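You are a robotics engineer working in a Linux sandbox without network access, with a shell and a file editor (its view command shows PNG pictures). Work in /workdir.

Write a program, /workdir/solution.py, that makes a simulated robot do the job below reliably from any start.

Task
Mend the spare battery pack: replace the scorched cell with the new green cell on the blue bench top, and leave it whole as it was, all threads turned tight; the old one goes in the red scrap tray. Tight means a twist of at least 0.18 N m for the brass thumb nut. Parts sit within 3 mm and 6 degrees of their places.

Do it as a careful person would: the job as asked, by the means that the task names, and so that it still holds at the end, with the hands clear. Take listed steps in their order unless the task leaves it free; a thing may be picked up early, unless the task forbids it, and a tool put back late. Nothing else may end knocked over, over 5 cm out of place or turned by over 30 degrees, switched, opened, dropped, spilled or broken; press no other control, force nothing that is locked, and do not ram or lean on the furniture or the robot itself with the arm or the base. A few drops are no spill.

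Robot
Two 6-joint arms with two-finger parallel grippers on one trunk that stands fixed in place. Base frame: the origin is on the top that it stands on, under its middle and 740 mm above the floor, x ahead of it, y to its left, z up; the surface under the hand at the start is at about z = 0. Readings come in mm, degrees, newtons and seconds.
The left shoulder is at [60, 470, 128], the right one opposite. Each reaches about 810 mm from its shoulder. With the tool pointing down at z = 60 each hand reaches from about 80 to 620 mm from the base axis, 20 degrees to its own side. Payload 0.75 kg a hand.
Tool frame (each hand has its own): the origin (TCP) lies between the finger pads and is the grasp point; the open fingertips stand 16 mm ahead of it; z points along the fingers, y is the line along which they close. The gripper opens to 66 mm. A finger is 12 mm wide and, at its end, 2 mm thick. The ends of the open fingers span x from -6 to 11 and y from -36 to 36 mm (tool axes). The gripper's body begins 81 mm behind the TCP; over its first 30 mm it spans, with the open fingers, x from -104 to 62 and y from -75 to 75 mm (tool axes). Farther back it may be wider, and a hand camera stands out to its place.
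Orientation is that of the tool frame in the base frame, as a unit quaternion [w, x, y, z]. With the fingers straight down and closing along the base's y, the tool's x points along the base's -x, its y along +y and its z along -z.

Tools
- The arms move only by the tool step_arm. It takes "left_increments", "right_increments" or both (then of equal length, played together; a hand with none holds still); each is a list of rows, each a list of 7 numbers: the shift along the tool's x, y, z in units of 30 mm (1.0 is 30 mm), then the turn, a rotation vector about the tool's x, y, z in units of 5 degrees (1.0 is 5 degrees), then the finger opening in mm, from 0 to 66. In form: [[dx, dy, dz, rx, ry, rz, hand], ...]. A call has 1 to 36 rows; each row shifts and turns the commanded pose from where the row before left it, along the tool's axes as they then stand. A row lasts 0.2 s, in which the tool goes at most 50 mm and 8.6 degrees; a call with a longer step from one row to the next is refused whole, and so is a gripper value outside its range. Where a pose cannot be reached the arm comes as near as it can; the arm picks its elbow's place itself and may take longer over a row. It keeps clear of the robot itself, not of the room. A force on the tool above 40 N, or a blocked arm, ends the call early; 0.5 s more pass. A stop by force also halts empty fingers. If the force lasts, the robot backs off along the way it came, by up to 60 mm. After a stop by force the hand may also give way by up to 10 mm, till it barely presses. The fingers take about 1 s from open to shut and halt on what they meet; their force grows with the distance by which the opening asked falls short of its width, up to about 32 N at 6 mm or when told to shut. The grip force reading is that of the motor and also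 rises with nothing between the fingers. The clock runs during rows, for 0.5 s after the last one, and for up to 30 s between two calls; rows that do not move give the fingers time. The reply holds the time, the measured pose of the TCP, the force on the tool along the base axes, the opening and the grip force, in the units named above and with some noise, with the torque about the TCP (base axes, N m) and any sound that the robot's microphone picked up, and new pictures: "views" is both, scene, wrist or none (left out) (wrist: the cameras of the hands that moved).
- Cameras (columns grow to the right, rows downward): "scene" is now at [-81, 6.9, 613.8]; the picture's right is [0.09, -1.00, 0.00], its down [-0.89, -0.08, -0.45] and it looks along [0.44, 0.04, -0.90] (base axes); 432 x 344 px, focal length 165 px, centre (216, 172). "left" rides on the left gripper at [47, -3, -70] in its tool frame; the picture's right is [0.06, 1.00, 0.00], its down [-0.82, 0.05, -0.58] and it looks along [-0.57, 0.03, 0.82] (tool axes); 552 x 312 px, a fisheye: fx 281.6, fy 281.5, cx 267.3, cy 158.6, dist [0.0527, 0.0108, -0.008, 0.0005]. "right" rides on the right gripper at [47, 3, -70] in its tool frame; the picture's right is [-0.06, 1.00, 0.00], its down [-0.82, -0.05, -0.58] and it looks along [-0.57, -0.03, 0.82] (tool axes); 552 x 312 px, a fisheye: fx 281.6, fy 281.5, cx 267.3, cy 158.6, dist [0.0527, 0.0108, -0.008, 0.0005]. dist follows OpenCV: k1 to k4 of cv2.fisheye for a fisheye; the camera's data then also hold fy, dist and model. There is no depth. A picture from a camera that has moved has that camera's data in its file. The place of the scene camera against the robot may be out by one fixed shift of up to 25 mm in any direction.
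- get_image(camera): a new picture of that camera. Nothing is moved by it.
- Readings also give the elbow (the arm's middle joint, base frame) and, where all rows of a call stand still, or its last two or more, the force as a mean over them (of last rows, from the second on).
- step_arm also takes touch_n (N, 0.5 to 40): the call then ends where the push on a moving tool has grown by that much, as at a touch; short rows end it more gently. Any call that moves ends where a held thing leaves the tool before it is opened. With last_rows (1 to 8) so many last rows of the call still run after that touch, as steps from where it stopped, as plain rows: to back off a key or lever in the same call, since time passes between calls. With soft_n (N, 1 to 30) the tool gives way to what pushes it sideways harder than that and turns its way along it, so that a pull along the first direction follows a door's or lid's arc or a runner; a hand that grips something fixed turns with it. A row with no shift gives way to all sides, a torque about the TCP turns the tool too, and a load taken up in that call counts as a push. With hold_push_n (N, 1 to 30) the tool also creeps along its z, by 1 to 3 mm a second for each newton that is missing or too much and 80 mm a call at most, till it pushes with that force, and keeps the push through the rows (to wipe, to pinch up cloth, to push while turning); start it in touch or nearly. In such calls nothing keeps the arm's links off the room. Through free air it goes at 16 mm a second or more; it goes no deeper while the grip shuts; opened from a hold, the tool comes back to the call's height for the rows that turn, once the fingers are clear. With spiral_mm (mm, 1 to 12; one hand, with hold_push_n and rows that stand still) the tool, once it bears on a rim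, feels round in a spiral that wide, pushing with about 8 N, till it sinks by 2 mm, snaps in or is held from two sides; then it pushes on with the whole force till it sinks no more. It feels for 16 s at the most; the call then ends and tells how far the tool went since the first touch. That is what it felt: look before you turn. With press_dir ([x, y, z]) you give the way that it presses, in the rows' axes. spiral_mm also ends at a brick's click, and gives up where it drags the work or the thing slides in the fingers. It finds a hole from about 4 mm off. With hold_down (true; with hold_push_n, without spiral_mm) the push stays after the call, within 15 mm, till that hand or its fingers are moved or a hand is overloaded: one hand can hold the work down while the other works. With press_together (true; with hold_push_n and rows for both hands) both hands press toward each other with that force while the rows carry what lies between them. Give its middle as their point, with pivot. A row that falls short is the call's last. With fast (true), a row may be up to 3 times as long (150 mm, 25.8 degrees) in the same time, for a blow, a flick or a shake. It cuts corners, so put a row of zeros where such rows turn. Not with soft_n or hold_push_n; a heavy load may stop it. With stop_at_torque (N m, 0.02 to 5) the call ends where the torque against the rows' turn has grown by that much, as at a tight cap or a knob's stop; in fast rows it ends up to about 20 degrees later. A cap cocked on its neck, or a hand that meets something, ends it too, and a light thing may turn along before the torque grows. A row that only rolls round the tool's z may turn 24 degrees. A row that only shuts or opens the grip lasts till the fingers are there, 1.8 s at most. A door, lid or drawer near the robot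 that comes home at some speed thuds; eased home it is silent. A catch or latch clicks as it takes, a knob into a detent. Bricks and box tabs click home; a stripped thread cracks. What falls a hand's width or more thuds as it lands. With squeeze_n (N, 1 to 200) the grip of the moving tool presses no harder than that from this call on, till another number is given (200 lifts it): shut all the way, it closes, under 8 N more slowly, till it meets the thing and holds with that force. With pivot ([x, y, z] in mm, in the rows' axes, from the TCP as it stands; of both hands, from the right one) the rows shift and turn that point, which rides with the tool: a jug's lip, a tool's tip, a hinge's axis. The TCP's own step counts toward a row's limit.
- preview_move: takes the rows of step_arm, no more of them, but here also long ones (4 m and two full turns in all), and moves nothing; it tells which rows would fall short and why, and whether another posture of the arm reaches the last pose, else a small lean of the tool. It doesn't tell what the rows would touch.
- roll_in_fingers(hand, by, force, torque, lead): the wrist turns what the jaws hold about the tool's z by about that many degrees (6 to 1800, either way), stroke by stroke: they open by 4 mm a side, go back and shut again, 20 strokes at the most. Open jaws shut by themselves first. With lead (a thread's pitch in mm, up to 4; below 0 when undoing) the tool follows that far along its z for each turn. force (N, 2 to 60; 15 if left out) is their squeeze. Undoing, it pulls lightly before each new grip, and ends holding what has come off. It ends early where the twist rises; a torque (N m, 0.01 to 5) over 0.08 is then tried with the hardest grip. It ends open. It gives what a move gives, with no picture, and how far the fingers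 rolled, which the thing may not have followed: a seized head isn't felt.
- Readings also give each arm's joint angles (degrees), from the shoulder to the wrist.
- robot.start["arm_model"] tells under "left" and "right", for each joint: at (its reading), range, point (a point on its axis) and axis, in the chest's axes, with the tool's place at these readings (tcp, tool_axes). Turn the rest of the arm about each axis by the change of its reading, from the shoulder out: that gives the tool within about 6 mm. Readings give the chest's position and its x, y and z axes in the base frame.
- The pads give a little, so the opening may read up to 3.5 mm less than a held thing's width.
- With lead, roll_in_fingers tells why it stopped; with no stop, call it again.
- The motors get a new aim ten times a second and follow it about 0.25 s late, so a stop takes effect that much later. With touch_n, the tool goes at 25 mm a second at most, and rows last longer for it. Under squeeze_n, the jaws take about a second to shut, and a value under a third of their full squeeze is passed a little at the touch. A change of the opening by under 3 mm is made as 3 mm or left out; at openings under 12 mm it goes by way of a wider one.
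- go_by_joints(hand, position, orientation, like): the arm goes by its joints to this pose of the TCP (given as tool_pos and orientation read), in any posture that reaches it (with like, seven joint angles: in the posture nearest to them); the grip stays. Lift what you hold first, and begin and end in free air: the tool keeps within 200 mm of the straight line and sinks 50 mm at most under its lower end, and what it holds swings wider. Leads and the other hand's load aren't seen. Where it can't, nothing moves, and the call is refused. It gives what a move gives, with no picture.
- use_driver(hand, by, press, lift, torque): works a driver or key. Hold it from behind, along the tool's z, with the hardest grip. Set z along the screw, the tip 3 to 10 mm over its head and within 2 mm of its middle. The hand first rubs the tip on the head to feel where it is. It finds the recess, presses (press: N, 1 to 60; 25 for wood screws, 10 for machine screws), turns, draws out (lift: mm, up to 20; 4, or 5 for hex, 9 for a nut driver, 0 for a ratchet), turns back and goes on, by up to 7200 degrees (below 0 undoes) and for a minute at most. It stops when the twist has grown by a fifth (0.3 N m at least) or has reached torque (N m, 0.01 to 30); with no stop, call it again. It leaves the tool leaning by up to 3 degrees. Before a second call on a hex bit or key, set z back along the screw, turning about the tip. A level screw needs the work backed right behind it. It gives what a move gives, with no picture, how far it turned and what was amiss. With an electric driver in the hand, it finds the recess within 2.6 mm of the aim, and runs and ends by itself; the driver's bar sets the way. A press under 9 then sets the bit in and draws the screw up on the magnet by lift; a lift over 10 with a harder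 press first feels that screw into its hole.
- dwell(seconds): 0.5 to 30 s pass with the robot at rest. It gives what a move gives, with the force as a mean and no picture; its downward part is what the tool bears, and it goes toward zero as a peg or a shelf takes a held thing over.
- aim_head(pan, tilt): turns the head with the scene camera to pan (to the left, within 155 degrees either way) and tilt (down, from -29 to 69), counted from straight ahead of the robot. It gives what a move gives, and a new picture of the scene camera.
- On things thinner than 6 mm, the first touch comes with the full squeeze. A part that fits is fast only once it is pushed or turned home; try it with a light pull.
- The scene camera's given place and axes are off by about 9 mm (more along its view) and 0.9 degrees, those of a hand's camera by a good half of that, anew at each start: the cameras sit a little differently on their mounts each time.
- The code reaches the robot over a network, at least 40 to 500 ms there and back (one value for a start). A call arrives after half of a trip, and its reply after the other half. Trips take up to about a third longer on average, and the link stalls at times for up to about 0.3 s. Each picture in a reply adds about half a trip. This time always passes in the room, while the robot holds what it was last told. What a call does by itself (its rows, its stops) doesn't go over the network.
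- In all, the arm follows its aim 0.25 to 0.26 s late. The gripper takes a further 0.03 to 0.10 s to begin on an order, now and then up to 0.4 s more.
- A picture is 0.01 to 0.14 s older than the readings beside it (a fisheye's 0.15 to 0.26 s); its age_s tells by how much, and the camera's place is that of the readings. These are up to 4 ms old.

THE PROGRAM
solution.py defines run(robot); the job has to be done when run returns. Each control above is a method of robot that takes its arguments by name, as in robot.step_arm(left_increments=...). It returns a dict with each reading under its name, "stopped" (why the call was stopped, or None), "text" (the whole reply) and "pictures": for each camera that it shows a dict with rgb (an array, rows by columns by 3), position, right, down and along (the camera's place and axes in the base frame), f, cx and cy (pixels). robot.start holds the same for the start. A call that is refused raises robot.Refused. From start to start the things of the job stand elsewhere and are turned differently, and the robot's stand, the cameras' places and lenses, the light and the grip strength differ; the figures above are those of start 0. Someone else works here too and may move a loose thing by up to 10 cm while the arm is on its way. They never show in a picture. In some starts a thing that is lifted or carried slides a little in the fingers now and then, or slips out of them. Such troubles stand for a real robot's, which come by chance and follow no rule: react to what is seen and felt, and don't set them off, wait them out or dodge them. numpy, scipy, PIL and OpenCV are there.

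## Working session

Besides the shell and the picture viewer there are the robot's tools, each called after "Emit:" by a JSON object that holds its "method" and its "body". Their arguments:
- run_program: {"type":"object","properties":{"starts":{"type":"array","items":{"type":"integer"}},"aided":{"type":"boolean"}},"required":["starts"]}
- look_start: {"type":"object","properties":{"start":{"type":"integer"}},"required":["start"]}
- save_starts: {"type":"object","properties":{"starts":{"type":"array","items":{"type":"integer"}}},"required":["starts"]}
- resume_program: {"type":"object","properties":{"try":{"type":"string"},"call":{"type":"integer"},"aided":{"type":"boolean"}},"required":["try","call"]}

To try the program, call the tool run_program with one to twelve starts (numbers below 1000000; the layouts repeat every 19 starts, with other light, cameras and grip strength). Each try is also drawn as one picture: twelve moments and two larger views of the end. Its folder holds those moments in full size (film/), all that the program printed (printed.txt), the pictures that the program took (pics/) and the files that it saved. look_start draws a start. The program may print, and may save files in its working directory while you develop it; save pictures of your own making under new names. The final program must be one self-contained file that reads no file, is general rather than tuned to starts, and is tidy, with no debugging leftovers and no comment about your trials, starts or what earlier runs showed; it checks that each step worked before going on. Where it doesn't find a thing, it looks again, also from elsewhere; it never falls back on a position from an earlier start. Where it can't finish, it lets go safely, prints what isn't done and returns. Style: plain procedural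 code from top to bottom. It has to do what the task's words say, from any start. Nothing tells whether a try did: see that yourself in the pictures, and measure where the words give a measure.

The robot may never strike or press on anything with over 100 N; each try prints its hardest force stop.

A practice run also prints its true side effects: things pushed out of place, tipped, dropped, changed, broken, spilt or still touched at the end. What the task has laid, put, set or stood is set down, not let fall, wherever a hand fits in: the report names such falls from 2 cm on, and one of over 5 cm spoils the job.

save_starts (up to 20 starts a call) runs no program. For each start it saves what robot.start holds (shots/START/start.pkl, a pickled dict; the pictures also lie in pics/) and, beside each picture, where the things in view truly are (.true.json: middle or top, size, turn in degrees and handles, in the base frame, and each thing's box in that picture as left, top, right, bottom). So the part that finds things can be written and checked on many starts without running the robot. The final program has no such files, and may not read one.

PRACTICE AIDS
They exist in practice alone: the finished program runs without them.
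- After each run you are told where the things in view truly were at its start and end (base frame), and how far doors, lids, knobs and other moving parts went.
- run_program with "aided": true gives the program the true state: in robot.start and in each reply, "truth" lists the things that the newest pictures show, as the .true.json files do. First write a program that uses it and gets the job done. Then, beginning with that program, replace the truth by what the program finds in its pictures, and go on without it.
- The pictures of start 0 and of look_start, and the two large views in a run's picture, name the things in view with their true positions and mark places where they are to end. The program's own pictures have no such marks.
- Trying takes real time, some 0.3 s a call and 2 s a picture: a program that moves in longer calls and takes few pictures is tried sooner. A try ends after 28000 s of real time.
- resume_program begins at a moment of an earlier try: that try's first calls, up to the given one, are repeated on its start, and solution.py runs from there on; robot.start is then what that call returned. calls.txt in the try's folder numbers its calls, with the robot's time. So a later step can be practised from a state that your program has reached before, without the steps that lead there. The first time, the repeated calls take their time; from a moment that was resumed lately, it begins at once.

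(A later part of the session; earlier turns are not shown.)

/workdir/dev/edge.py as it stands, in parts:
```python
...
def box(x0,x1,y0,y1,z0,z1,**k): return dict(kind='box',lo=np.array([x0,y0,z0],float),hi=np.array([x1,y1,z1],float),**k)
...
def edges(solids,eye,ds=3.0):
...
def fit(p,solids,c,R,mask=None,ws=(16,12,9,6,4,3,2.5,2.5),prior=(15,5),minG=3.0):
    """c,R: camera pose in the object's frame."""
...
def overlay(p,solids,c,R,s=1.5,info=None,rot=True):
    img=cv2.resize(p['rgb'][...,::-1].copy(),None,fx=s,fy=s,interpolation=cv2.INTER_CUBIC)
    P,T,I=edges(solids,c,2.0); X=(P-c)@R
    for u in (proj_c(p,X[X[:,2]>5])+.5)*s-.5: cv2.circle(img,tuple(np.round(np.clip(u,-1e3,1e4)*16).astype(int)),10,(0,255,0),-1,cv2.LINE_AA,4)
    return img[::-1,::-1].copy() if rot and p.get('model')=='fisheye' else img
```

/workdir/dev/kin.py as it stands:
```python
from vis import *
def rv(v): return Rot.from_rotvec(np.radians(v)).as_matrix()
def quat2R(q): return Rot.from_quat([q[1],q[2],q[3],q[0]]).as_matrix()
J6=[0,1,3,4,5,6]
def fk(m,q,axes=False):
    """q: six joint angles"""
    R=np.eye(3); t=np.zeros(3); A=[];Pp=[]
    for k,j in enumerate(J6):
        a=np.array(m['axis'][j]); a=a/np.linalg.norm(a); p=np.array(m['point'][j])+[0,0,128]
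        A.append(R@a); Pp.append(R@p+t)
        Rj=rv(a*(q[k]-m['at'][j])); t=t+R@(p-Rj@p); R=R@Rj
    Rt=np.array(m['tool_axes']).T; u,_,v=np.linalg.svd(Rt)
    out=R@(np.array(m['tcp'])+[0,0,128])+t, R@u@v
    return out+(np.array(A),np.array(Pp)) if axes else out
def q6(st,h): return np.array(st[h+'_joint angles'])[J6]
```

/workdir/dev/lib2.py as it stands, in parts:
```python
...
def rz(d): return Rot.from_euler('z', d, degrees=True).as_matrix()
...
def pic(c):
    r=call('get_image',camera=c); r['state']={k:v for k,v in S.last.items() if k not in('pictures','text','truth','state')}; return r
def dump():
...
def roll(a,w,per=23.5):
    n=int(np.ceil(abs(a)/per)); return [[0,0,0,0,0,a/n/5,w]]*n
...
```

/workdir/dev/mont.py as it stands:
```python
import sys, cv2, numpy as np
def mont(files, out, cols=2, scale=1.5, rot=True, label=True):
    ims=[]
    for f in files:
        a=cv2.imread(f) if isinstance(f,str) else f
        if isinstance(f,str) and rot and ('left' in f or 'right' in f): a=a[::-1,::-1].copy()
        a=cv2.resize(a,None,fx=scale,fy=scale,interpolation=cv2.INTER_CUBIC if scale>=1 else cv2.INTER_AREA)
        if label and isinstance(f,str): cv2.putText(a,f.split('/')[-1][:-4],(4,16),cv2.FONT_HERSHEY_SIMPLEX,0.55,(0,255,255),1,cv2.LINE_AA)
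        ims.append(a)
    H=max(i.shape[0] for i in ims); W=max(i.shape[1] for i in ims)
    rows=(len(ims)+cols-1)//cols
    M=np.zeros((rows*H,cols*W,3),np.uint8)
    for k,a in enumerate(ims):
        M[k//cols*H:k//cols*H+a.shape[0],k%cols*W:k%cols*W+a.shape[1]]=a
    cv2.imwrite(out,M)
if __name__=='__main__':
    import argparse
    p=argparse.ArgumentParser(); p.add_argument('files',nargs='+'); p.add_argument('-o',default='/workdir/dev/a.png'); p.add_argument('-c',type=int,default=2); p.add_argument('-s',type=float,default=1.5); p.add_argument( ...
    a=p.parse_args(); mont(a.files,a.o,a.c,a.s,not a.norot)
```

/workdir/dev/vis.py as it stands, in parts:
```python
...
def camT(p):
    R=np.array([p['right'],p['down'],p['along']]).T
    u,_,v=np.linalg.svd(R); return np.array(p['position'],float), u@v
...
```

View /workdir/dev/a.png

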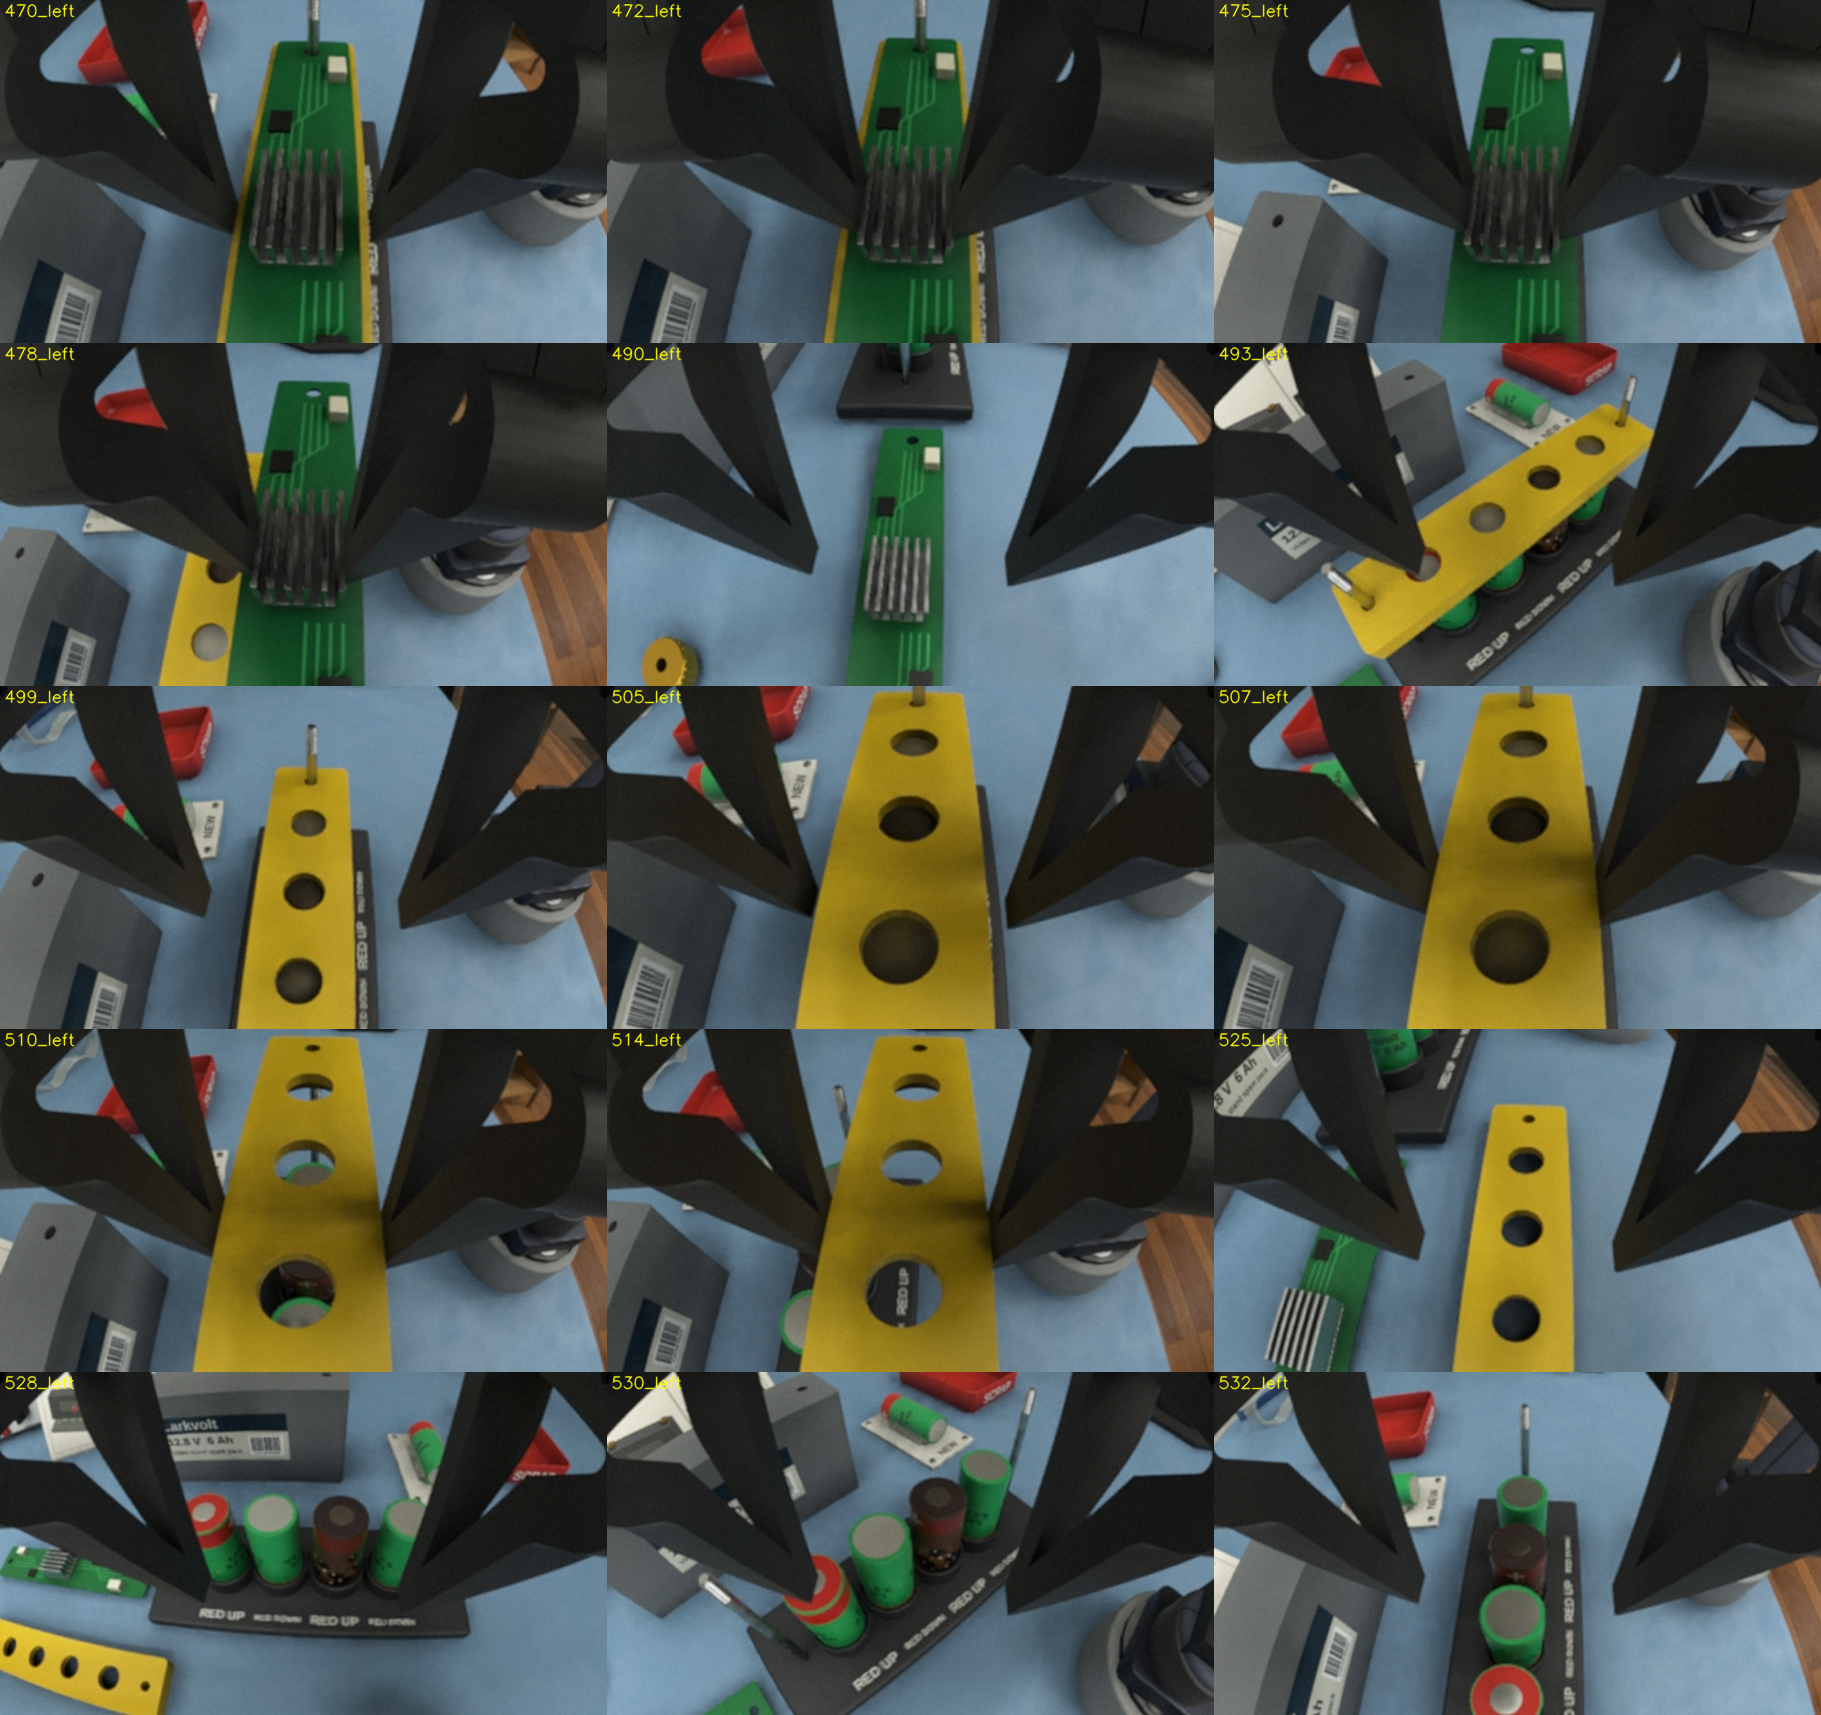

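```bash
cd /workdir/dev; cat > t5.py <<'EOF'
import pickle, numpy as np
np.set_printoptions(suppress=True,precision=2,linewidth=200)
D=pickle.load(open('../runs/010_start0/steps.pkl','rb'))
for k in range(3):
    d=[x for x in D if x[0]==k]
    QC=np.array([x[1] for x in d]); Q1=np.array([x[2] for x in d]); Q2=np.array([x[3] for x in d])
    print('posture',QC[0],'creep rms',np.sqrt(((Q2-Q1)[::3]**2).mean(0)))
    for j in range(6):
        mv=Q1[1:,j]-Q2[:-1,j]; lag=(QC-Q1)[1:,j]
        p=mv>0.12; n=mv<-0.12
        print('  j',j,'+ %.2f(%.2f) n%d'%(lag[p].mean(),lag[p].std(),p.sum()),' - %.2f(%.2f) n%d'%(lag[n].mean(),lag[n].std(),n.sum()),' range %.2f %.2f'%(lag.min(),lag.max()))
    if k==0:
        for j in (0,1,2,4):
            print('j',j); print(' dc ',(QC[1:,j]-QC[:-1,j])[:26]); print(' mv ',(Q1[1:,j]-Q2[:-1,j])[:26]); print(' lag',(QC-Q1)[1:,j][:26])
EOF
python3 t5.py | sed 's/  */ /g'
```

```text
posture [ 73.97 14.01 76.56 -0.12 89.17 -21.27] creep rms [0.03 0.03 0.07 0.05 0.08 0.05]
 j 0 + 0.26(0.10) n11 - 0.01(0.07) n17 range -0.18 0.46
 j 1 + 1.78(0.17) n10 - 0.61(0.15) n7 range 0.25 2.02
 j 2 + -0.92(0.38) n2 - -1.21(0.39) n8 range -1.84 -0.26
 j 3 + -0.21(0.16) n10 - -0.48(0.13) n19 range -0.70 0.07
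 j 4 + 0.53(0.22) n15 - 0.43(0.17) n13 range 0.09 0.99
 j 5 + 0.04(0.13) n18 - -0.05(0.13) n15 range -0.28 0.34
j 0
 dc [ 0.2 0. -0.8 -0.2 -0.1 0.4 0.4 0.2 0.2 -0.8 0.1 -0.4 -0.1 -0.1 0.2 -0.8 0.1 0.1 -0.2 0.4 0.4 0.4 0. -0.8 -0.4 -0.1]
 mv [ 0. -0.01 -0.46 -0.25 -0.22 0.34 0.16 0.24 0.11 -0.38 0.04 -0.23 -0.01 -0.12 -0.02 -0.81 -0.01 0.02 -0.04 0.34 0.38 0.24 0.27 -0.69 -0.41 -0.13]
 lag [ 0.24 0.25 -0.09 -0.04 0.08 0.14 0.4 0.36 0.45 0.01 0.07 -0.11 -0.14 -0.13 0.1 0.1 0.2 0.29 0.13 0.19 0.21 0.34 0.07 -0.05 -0.01 0.01]
j 1
 dc [-0.8 -0.1 -0.8 -0.2 -0.8 0.1 -0.2 0.2 0.2 -0.8 -0.8 0. 0. -0.8 -0.2 -0.2 -0.4 0.2 0.8 0.8 0.2 0.8 0. 0.8 -0.4 0. ]
 mv [-0.04 -0.04 -0.78 -0.53 -0.67 -0.03 -0.04 -0.02 -0. -0.12 -1.05 -0.05 -0.04 -0.81 -0.07 -0.1 -0.4 -0.03 0.01 0.69 0.09 0.85 0.02 0.61 -0.02 -0.02]
 lag [0.55 0.5 0.48 0.82 0.69 0.82 0.65 0.87 1.07 0.4 0.65 0.69 0.75 0.76 0.63 0.54 0.54 0.78 1.58 1.69 1.8 1.71 1.7 1.88 1.48 1.5 ]
j 2
 dc [-0.1 -0.2 -0.1 -0.4 -0.1 0.2 0.8 -0.2 0.2 -0.4 0.1 -0.8 0.2 -0.1 -0.2 0. 0.2 -0.2 0.4 0.8 -0.4 0.2 0.2 -0.1 -0.8 0. ]
 mv [ 0. -0.1 -0.09 0.04 -0.06 -0.1 0.01 0.08 0.01 0.01 0.01 -0.07 -0.04 -0.03 -0.25 0.03 -0.04 0.01 0.01 0.08 -0.01 0.03 0.11 0.03 -0.06 -0.02]
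 lag [-1.23 -1.33 -1.34 -1.76 -1.81 -1.51 -0.66 -0.94 -0.75 -1.2 -1.11 -1.84 -1.56 -1.62 -1.58 -1.57 -1.33 -1.53 -1.14 -0.42 -0.81 -0.57 -0.48 -0.62 -1.38 -1.36]
j 4
 dc [ 0.4 -0.2 -0.8 0. 0.4 0.8 0.8 0. 0.1 -0.8 0.1 0. -0.4 0. -0.8 -0.8 -0.8 0.4 0. -0.2 0.4 0.8 0.2 -0.2 0. 0.1]
 mv [ 0.14 0.15 -0.58 -0.45 0.34 0.81 1.07 -0.09 0. -0.49 -0.19 -0.01 -0.39 -0. -0.4 -0.84 -1.04 -0. 0.4 0. 0.2 0.76 0.2 -0.05 -0.05 -0.1 ]
 lag [0.84 0.49 0.28 0.75 0.81 0.8 0.4 0.49 0.59 0.3 0.58 0.6 0.58 0.58 0.18 0.24 0.48 0.88 0.49 0.29 0.5 0.45 0.45 0.3 0.36 0.56]
posture [ 57.33 -16.77 122.01 0.76 73.99 -38.9 ] creep rms [0.04 0.03 0.04 0.03 0.05 0.07]
 j 0 + 0.72(0.17) n14 - 0.46(0.16) n13 range 0.16 1.07
 j 1 + 1.82(0.14) n6 - 0.98(0.16) n6 range 0.73 2.02
 j 2 + -0.65(0.09) n7 - -1.50(0.16) n8 range -1.73 -0.39
 j 3 + -0.70(0.12) n11 - -0.99(0.13) n13 range -1.26 -0.41
 j 4 + 0.66(0.18) n16 - 0.29(0.20) n12 range -0.12 0.90
 j 5 + 0.79(0.27) n16 - 0.84(0.14) n12 range 0.40 1.42
posture [ 32.39 -8.97 132.75 -0.26 54.44 -64.33] creep rms [0.02 0.05 0.05 0.05 0.1 0.08]
 j 0 + 0.86(0.13) n18 - 0.67(0.19) n18 range 0.31 1.08
 j 1 + 0.97(0.21) n18 - 0.06(0.23) n6 range -0.37 1.34
 j 2 + -0.63(0.08) n7 - -1.18(0.12) n16 range -1.50 -0.17
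 j 3 + -1.75(0.20) n9 - -1.93(0.14) n14 range -2.28 -1.34
 j 4 + 0.74(0.20) n16 - 0.39(0.21) n11 range 0.04 1.33
 j 5 + 1.70(0.22) n15 - 1.67(0.27) n25 range 0.96 2.17
```

```bash
cd /workdir/dev; cat > t6.py <<'EOF'
from edge import *
from kin import *
from mont import mont
L=pickle.load(open('../runs/010_start0/log.pkl','rb'))
rs=[r for r in L[1:] if 'left' in r.get('pictures',{})]
print(len(rs))
M=[box(-120,120,-46,46,0,10),box(-105,105,-22,22,76,89),box(-103,103,-19,19,89,92,nofoot=1),box(-17,17,-12,12,92,107,mute=1)]
Ro=rz(-96); co=np.array([173.5,53,0])
mx=np.max([r['pictures']['left']['rgb'].max(2) for r in rs[:12]],0)
p=rs[0]['pictures']['left']
mask=np.zeros(mx.shape,np.uint8)
cv2.fillPoly(mask,[np.array([[0,312],[0,165],[155,88],[182,88],[182,125],[140,312]]),np.array([[552,312],[552,170],[385,98],[355,98],[355,135],[395,312]])],1); mask=mask>0
ims=[];c1=None
for r in rs[:12]:
    p=r['pictures']['left']; c,R=camT(p); c0,R0=Ro.T@(c-co),Ro.T@R
    if c1 is None:
        best=max((fit(p,M,c0+np.random.default_rng(k).normal(size=3)*5,rz(3)@R0,mask) for k in range(8)),key=lambda x:x[2]['n']); 
        dR=best[1]@R0.T; dc=best[0]-c0
    c1,R1,info=fit(p,M,c0+dc,dR@R0,mask,ws=(5,4,3,2.5,2.5))
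    cw,Rw=Ro@c1+co,Ro@R1
    P=co+[0,0,90]
    print('err at pack',(Rw@R.T@(P-c)+cw)-P,'dR',Rot.from_matrix(Rw@R.T).as_rotvec(degrees=True),info['n'],'%.2f %.2f'%(info['frac'],info['rms']),np.sqrt(np.diag(info['cov']))[3:])
    ims.append(overlay(p,M,c1,R1,2))
ims[1][mask[::-1,::-1].repeat(2,0).repeat(2,1)]+=40
mont(ims[:2],'a.png',1,1)
EOF
python3 t6.py | sed 's/  */ /g'
```

```text
27
err at pack [ 0.01 -0.83 5.29] dR [1.83 0.7 3.09] 387 0.76 0.40 [0.09 0.17 0.07]
err at pack [-0.2 -0.91 6.09] dR [2.37 0.53 3.31] 390 0.75 0.40 [0.1 0.15 0.07]
err at pack [ 0.02 -0.89 5.85] dR [2.04 0.6 3.18] 390 0.75 0.36 [0.09 0.2 0.07]
err at pack [ 0.11 -0.68 5.1 ] dR [1.73 0.71 3.09] 382 0.75 0.38 [0.09 0.17 0.06]
err at pack [-0.01 -0.9 5.71] dR [2.07 0.61 3.17] 389 0.76 0.37 [0.09 0.16 0.07]
err at pack [-0.21 -0.76 5.87] dR [2.32 0.52 3.27] 385 0.74 0.40 [0.1 0.16 0.07]
err at pack [ 0.08 -0.85 5.06] dR [1.71 0.69 3.08] 381 0.75 0.36 [0.09 0.17 0.06]
err at pack [-0.11 -0.74 5.84] dR [2.13 0.6 3.2 ] 387 0.74 0.37 [0.1 0.19 0.07]
err at pack [-0.13 -1.12 6.02] dR [2.1 0.55 3.15] 396 0.77 0.37 [0.09 0.16 0.07]
err at pack [-0.06 -0.87 5.66] dR [2.06 0.63 3.2 ] 388 0.76 0.37 [0.09 0.15 0.06]
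err at pack [-0.25 -0.93 6.18] dR [2.33 0.54 3.25] 395 0.76 0.39 [0.1 0.16 0.06]
err at pack [-0.15 -0.83 6.06] dR [2.31 0.52 3.25] 389 0.75 0.38 [0.1 0.17 0.07]
```

View /workdir/dev/a.png

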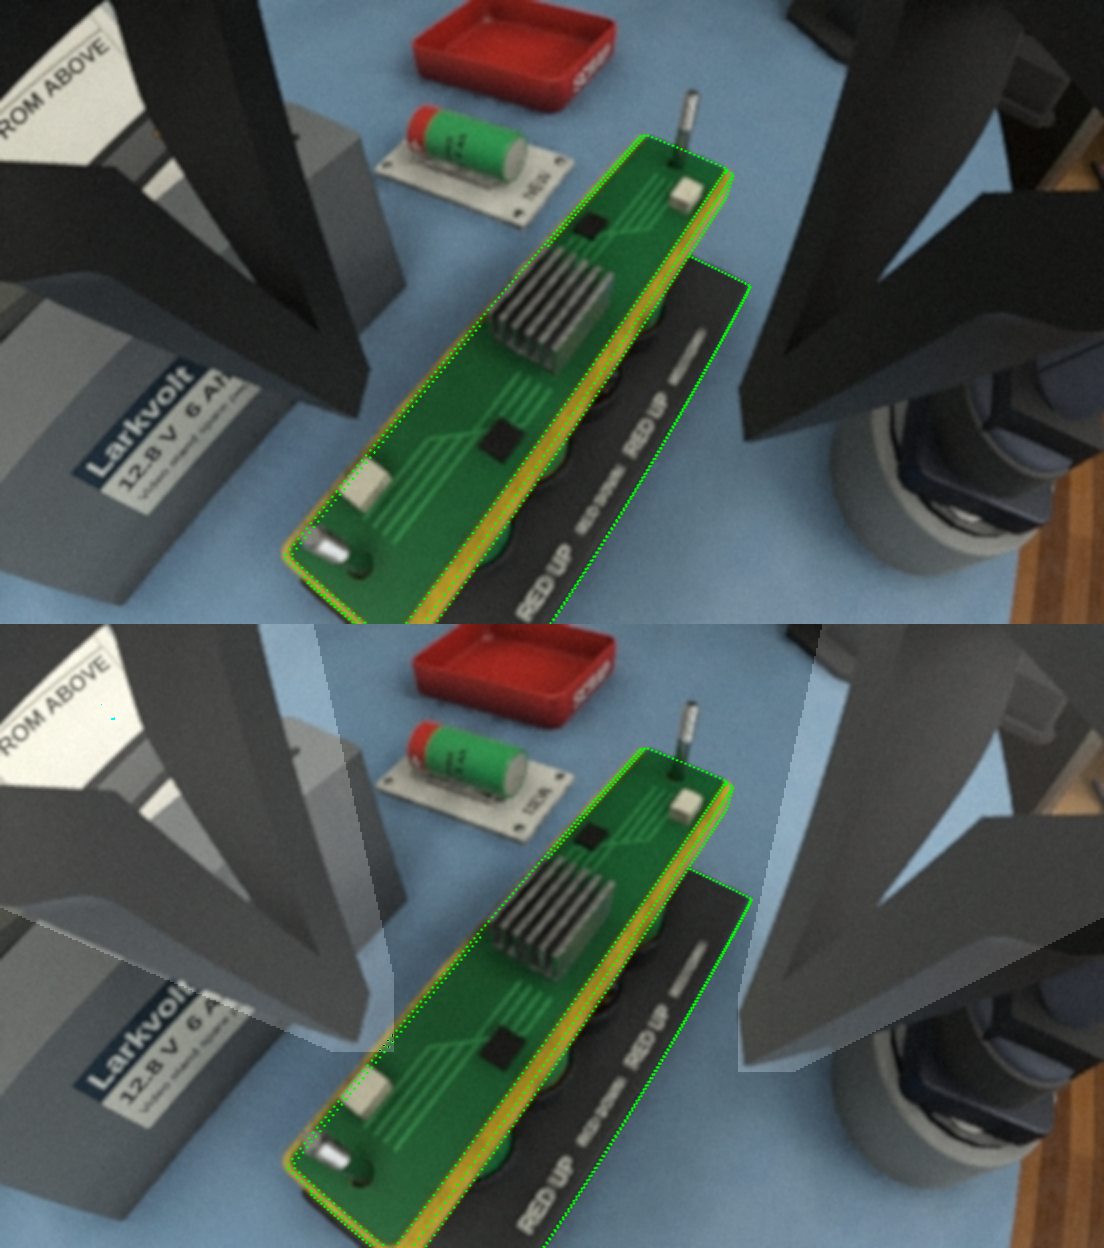

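```bash
mkdir -p /workdir/src; cd /workdir/src; cat > a_geom.py <<'EOF'
# ------------------------------------------------------------------ geometry
# Poses are 4 x 4 matrices in millimetres; angles are in degrees.

def rotation(vector):
    return cv2.Rodrigues(np.radians(np.asarray(vector, float)))[0]


def rotation_vector(matrix):
    return Rotation.from_matrix(matrix[:3, :3]).as_rotvec(degrees=True)


def pose(position=(0, 0, 0), turn=(0, 0, 0)):
    """A pose from a position and a rotation (a vector or a matrix)."""
    result = np.eye(4)
    result[:3, :3] = turn if np.ndim(turn) == 2 else rotation(turn)
    result[:3, 3] = position
    return result


def flat(x, y, z=0.0, yaw=0.0):
    return pose((x, y, z), (0, 0, yaw))


def nudged(base, step):
    """The pose after a shift and a turn (six numbers) along its own axes."""
    return base @ pose(step[:3], step[3:])


def difference(base, other):
    """The six numbers that nudge base onto other."""
    between = inv(base) @ other
    return np.r_[between[:3, 3], rotation_vector(between)]


def raised(base, height):
    return flat(0, 0, height) @ base


def placed(base, points):
    return np.asarray(points, float) @ base[:3, :3].T + base[:3, 3]


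def heading(base):
    return np.degrees(np.arctan2(base[1, 0], base[0, 0]))


def tool_pose(position, yaw, pitch=0.0):
    """Fingers down, the camera looking toward yaw; pitch swings the fingers that way."""
    return flat(*position, yaw) @ pose(turn=(0, 180 - pitch, 0))


def squared(matrix):
    left, _, right = np.linalg.svd(np.array(matrix, float))
    return left @ right


EOF
cat > b_edges.py <<'EOF'
# ------------------------------------------------------------------ shapes and their edges
# A shape is a list of upright blocks with rounded corners; one without height is a mark.

def block(half_x, half_y, corner, bottom, top, colour=None, x=0.0, y=0.0, edges=True):
    return Record(half=np.array([half_x, half_y], float), corner=corner, bottom=bottom, top=top,
                  colour=colour, middle=np.array([x, y], float), edges=edges)


def disc(radius, bottom, top, colour=None, x=0.0, edges=True):
    return block(radius, radius, radius, bottom, top, colour, x, edges=edges)


def lifted(shape, height, x=0.0):
    return [Record(**{**vars(b), "bottom": b.bottom + height, "top": b.top + height,
                      "middle": b.middle + (x, 0)}) for b in shape]


def outline(b, spacing):
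    """Points round a block and their outward normals, in plan."""
    inner = b.half - b.corner
    count = max(3, int(np.pi / 2 * b.corner / spacing * 1.5))
    points, normals = [], []
    for quarter, signs in enumerate(((1, 1), (-1, 1), (-1, -1), (1, -1))):
        angles = (quarter + (np.arange(count) + 0.5) / count) * np.pi / 2
        arc = np.c_[np.cos(angles), np.sin(angles)]
        side = np.array([-np.sin(quarter * np.pi / 2), np.cos(quarter * np.pi / 2)])
        length = 2 * inner[quarter % 2]
        steps = int(length / spacing)
        along = np.outer((np.arange(steps) + 0.5) * length / max(steps, 1), (-side[1], side[0]))
        points += [inner * signs + b.corner * arc, inner * signs + b.corner * side + along]
        normals += [arc, np.tile(side, (steps, 1))]
    return np.vstack(points) + b.middle, np.vstack(normals)


def hidden_by(b, points, eye):
    """Which points does the block hide from the eye?"""
    rays = eye - points
    rays[np.abs(rays) < 1e-9] = 1e-9
    low = (np.r_[b.middle - b.half, b.bottom] + 0.05 - points) / rays
    high = (np.r_[b.middle + b.half, b.top] - 0.05 - points) / rays
    enter, leave = np.minimum(low, high).max(1), np.maximum(low, high).min(1)
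    if b.corner == b.half[0]:
        offset = points[:, :2] - b.middle
        square = (rays[:, :2] ** 2).sum(1)
        nearest = -(offset * rays[:, :2]).sum(1) / square
        depth = nearest ** 2 - ((offset ** 2).sum(1) - b.corner ** 2) / square
        enter = np.maximum(enter, nearest - np.sqrt(np.maximum(depth, 0)))
        leave = np.minimum(leave, nearest + np.sqrt(np.maximum(depth, 0)))
    return (leave > np.maximum(enter, 0) + 1e-6) & (enter < 1)


def visible_edges(shape, eye, spacing=2.5):
    """Edge points that the eye sees, with their directions and the number of their block."""
    found = []
    for number, b in enumerate(shape):
        if not b.edges:
            continue
        plan, normals = outline(b, spacing)
        facing = ((eye[:2] - plan) * normals).sum(1) > 0
        along = np.c_[-normals[:, 1], normals[:, 0], np.zeros(len(plan))]
        points, directions = [], []
        for z, open_to_eye in ((b.top, eye[2] > b.top), (b.bottom, eye[2] < b.bottom)):
            if z == b.top or b.top > b.bottom:
                shown = facing | open_to_eye
                points.append(np.c_[plan, np.full(len(plan), z)][shown])
                directions.append(along[shown])
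            if b.top == b.bottom:
                break
        heights = np.arange(b.bottom + spacing / 2, b.top, spacing)
        for k in np.flatnonzero(facing != np.roll(facing, 1)):
            centre = plan[k] - b.corner * normals[k]
            to_eye = eye[:2] - centre
            angle = np.arctan2(to_eye[1], to_eye[0]) + (-1 if facing[k] else 1) * np.arccos(
                min(1.0, b.corner / norm(to_eye)))
            rim = centre + b.corner * np.array([np.cos(angle), np.sin(angle)])
            points.append(np.c_[np.tile(rim, (len(heights), 1)), heights])
            directions.append(np.tile((0.0, 0.0, 1.0), (len(heights), 1)))
        points, directions = np.vstack(points), np.vstack(directions)
        shown = np.ones(len(points), bool)
        for other in shape:
            if other is not b and other.top > other.bottom:
                shown &= ~hidden_by(other, points, eye)
        found.append((points[shown], directions[shown], np.full(shown.sum(), number)))
    return [np.concatenate(part) for part in zip(*found)]


def project(picture, points):
    """Pixels of points given in the camera's axes."""
    lens = picture.lens
    radius = np.hypot(points[..., 0], points[..., 1]) + 1e-9
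    if lens.get("model") == "fisheye":
        angle = np.arctan2(radius, points[..., 2])
        spread = angle * np.polyval([*lens["dist"][::-1], 1], np.minimum(angle, 1.4) ** 2)
    else:
        spread = radius / np.maximum(points[..., 2], 1e-3)
    focal = (lens["f"], lens.get("fy", lens["f"]))
    return points[..., :2] * (spread / radius)[..., None] * focal + (lens["cx"], lens["cy"])


def sample(image, pixels):
    grid = np.clip(pixels, -1e4, 1e4).astype(np.float32)
    return cv2.remap(image, grid if grid.ndim == 3 else grid[:, None], None, cv2.INTER_LINEAR)


def nearest_edges(picture, pixels, normals, reach):
    """How far along each normal the likeliest edge lies, how strong it is and whether it can be seen."""
    steps = np.arange(-reach - 1, reach + 1.01, 0.5)
    lines = pixels[:, None] + steps[:, None] * normals[:, None]
    across = (normals[:, ::-1] * (1.2, -1.2))[:, None]
    profile = sum(sample(picture.rgb, lines + side * across) for side in (-1, 0, 1)) / 3
    slope = norm(profile[:, 2:] - profile[:, :-2], axis=2)
    steps, clear = steps[1:-1], sample(picture.clear, lines)[:, 1:-1] > 0.99
    peak = np.zeros_like(clear)
    peak[:, 1:-1] = (slope[:, 1:-1] >= slope[:, :-2]) & (slope[:, 1:-1] > slope[:, 2:])
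    merit = (peak & clear) * np.sqrt(slope) * np.exp(-(steps / reach) ** 2)
    rows, best = np.arange(len(pixels)), np.clip(merit.argmax(1), 1, len(steps) - 2)
    before, top, after = (slope[rows, best + k] for k in (-1, 0, 1))
    offset = steps[best] + np.clip((before - after) / np.minimum(before - 2 * top + after, -1e-6), -2, 2) / 4
    return offset, top * (merit[rows, best] > 0), clear[:, len(steps) // 2]


def fit_edges(picture, edges_for, seen_from, prior, covariance, start=None, reaches=(7, 5, 3.5, 2.5, 2, 2)):
    """Adjust a state so that a shape's edges lie on the picture's.

    seen_from(state) is the shape's pose in the camera's axes, edges_for(eye) its edges.
    """
    stiffness = inv(covariance)
    state = np.array(prior if start is None else start, float)
    result = Record(state=state, covariance=covariance, support=0.0, share=0.0)
    for reach in reaches:
        relative = seen_from(state)
        points, directions, blocks = edges_for(inv(relative)[:3, 3])
        pixels = project(picture, placed(relative, points))
        tangents = project(picture, placed(relative, points + 0.1 * directions)) - pixels
        normals = tangents[:, ::-1] * (1, -1) / (norm(tangents, axis=1, keepdims=True) + 1e-12)
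        if len(points) < 8:
            return result
        offsets, strength, clear = nearest_edges(picture, pixels, normals, reach)
        used = clear & (strength > 2.5)
        if used.sum() < 8:
            return result
        by_pose = np.stack([((project(picture, placed(nudged(relative, step), points)) - pixels)
                             * normals).sum(1) for step in np.eye(6) * 0.01], 1) / 0.01
        by_state = np.stack([difference(relative, seen_from(state + step))
                             for step in np.eye(len(state)) * 0.01], 1) / 0.01
        slopes, width = by_pose @ by_state, max(0.6, 0.3 * reach)
        trust = used * np.minimum(strength / 12, 1) / width ** 2 / max(2, used.sum() / 60)
        change = np.zeros(len(state))
        for _ in range(5):
            weights = trust / (1 + ((offsets - slopes @ change) / width) ** 2) ** 2
            normal = slopes.T @ (slopes * weights[:, None]) + stiffness
            change = np.linalg.solve(normal, slopes.T @ (weights * offsets) - stiffness @ (state - prior))
        state = state + change
    agree = used * np.exp(-(offsets - slopes @ change) ** 2)
    strain = (state - prior) @ stiffness @ (state - prior)
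    return Record(state=state, covariance=inv(normal), share=agree.sum() / clear.sum(), seen=clear.sum(),
                  support=(agree * np.minimum(strength / 12, 1)).sum() - strain,
                  agree=agree, blocks=blocks, clear=clear)


EOF
cat > _head.py <<'EOF'
from types import SimpleNamespace as Record

import cv2
import numpy as np
from numpy.linalg import inv, norm
from scipy.spatial.transform import Rotation


EOF
cd ../dev; cat > core0.py <<'EOF'
import pickle
for f in ('_head','a_geom','b_edges'): exec(open(f'/workdir/src/{f}.py').read())
np.set_printoptions(suppress=True, precision=2, linewidth=200)
def mkpic(p,width=66):
    clear=np.zeros(p['rgb'].shape[:2],np.float32); clear[2:-2,2:-2]=1
    return Record(lens=p,rgb=cv2.GaussianBlur(p['rgb'].astype(np.float32),(0,0),0.7),clear=clear,read=pose(p['position'],squared(np.array([p['right'],p['down'],p['along']]).T)),width=width)
def ovl(pic,pts,rel,s=2,img=None,col=(0,255,0),flip=True):
    if img is None: img=cv2.resize(pic.lens['rgb'][...,::-1].copy(),None,fx=s,fy=s,interpolation=cv2.INTER_CUBIC)
    X=placed(rel,pts)
    for u in (project(pic,X[X[:,2]>1])+.5)*s-.5: cv2.circle(img,tuple(int(v) for v in np.round(np.clip(u,-1e3,1e4)*16)),10,col,-1,cv2.LINE_AA,4)
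    return img
def nominal(st,h):
    m=st['arm_model'][h]; T=pose(np.array(m['tcp'])+st['chest position'],squared(np.array(m['tool_axes']).T)); return inv(T)@mkpic(st['pictures'][h]).read
EOF
cat > t7.py <<'EOF'
from core0 import *
from mont import mont
for i in range(0,19,3):
    st=pickle.load(open(f'../shots/{i}/start.pkl','rb'))
    for h in('left','right'):
        N=nominal(st,h); p=st['pictures'][h]; print(i,h,N[:3,3],rotation_vector(N),p['f'],p['cx'],p['cy'],p['dist'],p['rgb'].shape)
L=pickle.load(open('../runs/005_start0/log.pkl','rb')); rs=[r for r in L[1:] if 'left' in r.get('pictures',{})][:4]
N=nominal(L[0],'left'); M=pose((-4.73,-3.12,-1.25))@N@pose(turn=(.31,.16,.03))
ims=[]
for r in rs[:3:2]:
    w=r['state']['left_gripper_width']; pic=mkpic(r['pictures']['left'])
    t=np.linspace(0,1,12)[:,None]; pts=[]
    for s in(1,-1):
        A=np.array([-6,s*w/2,16]);B=np.array([6,s*w/2,16]);C=np.array([-6,s*w/2,-20]);D=np.array([6,s*(w/2+12),-20])
        pts+=[A+t*(B-A),A+t*(C-A),B+t*(D-B)]
    im=ovl(pic,np.vstack(pts),inv(M),3); ims.append((255*(im/255.)**0.6).astype(np.uint8)[150:,200:1450])
mont(ims,'a.png',1,1)
EOF
python3 t7.py | sed 's/  */ /g'
```

```text
0 left [ 47.39 -2.51 -70.53] [-28.11 -26.46 83.63] 281.6 267.3 158.6 [ 0.05 0.01 -0.01 0. ] (312, 552, 3)
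0 right [ 47.26 2.57 -70.06] [-26.91 -28.53 90.17] 281.6 267.3 158.6 [ 0.05 0.01 -0.01 0. ] (312, 552, 3)
3 left [ 46.9 -2.75 -70.22] [-28.14 -26.38 83.63] 281.6 267.3 158.6 [ 0.05 0.01 -0.01 0. ] (312, 552, 3)
3 right [ 47.83 2.99 -69.33] [-26.94 -28.49 90.2 ] 281.6 267.3 158.6 [ 0.05 0.01 -0.01 0. ] (312, 552, 3)
6 left [ 47.28 -2.39 -70.27] [-28.14 -26.32 83.63] 281.6 267.3 158.6 [ 0.05 0.01 -0.01 0. ] (312, 552, 3)
6 right [ 47.62 2.63 -69.79] [-26.91 -28.39 90.25] 281.6 267.3 158.6 [ 0.05 0.01 -0.01 0. ] (312, 552, 3)
9 left [ 47.52 -3.37 -70.54] [-28.1 -26.41 83.63] 281.6 267.3 158.6 [ 0.05 0.01 -0.01 0. ] (312, 552, 3)
9 right [ 46.78 2.76 -69.88] [-26.89 -28.49 90.22] 281.6 267.3 158.6 [ 0.05 0.01 -0.01 0. ] (312, 552, 3)
12 left [ 46.69 -3.34 -70.36] [-28.09 -26.42 83.61] 281.6 267.3 158.6 [ 0.05 0.01 -0.01 0. ] (312, 552, 3)
12 right [ 47.19 2.97 -69.81] [-26.91 -28.5 90.19] 281.6 267.3 158.6 [ 0.05 0.01 -0.01 0. ] (312, 552, 3)
15 left [ 46.88 -3.29 -70.39] [-28.1 -26.33 83.67] 281.6 267.3 158.6 [ 0.05 0.01 -0.01 0. ] (312, 552, 3)
15 right [ 46.88 2.93 -69.88] [-26.89 -28.43 90.22] 281.6 267.3 158.6 [ 0.05 0.01 -0.01 0. ] (312, 552, 3)
18 left [ 47.87 -2.33 -70.67] [-28.02 -26.44 83.59] 281.6 267.3 158.6 [ 0.05 0.01 -0.01 0. ] (312, 552, 3)
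18 right [ 46.99 2.54 -69.57] [-26.8 -28.54 90.16] 281.6 267.3 158.6 [ 0.05 0.01 -0.01 0. ] (312, 552, 3)
```

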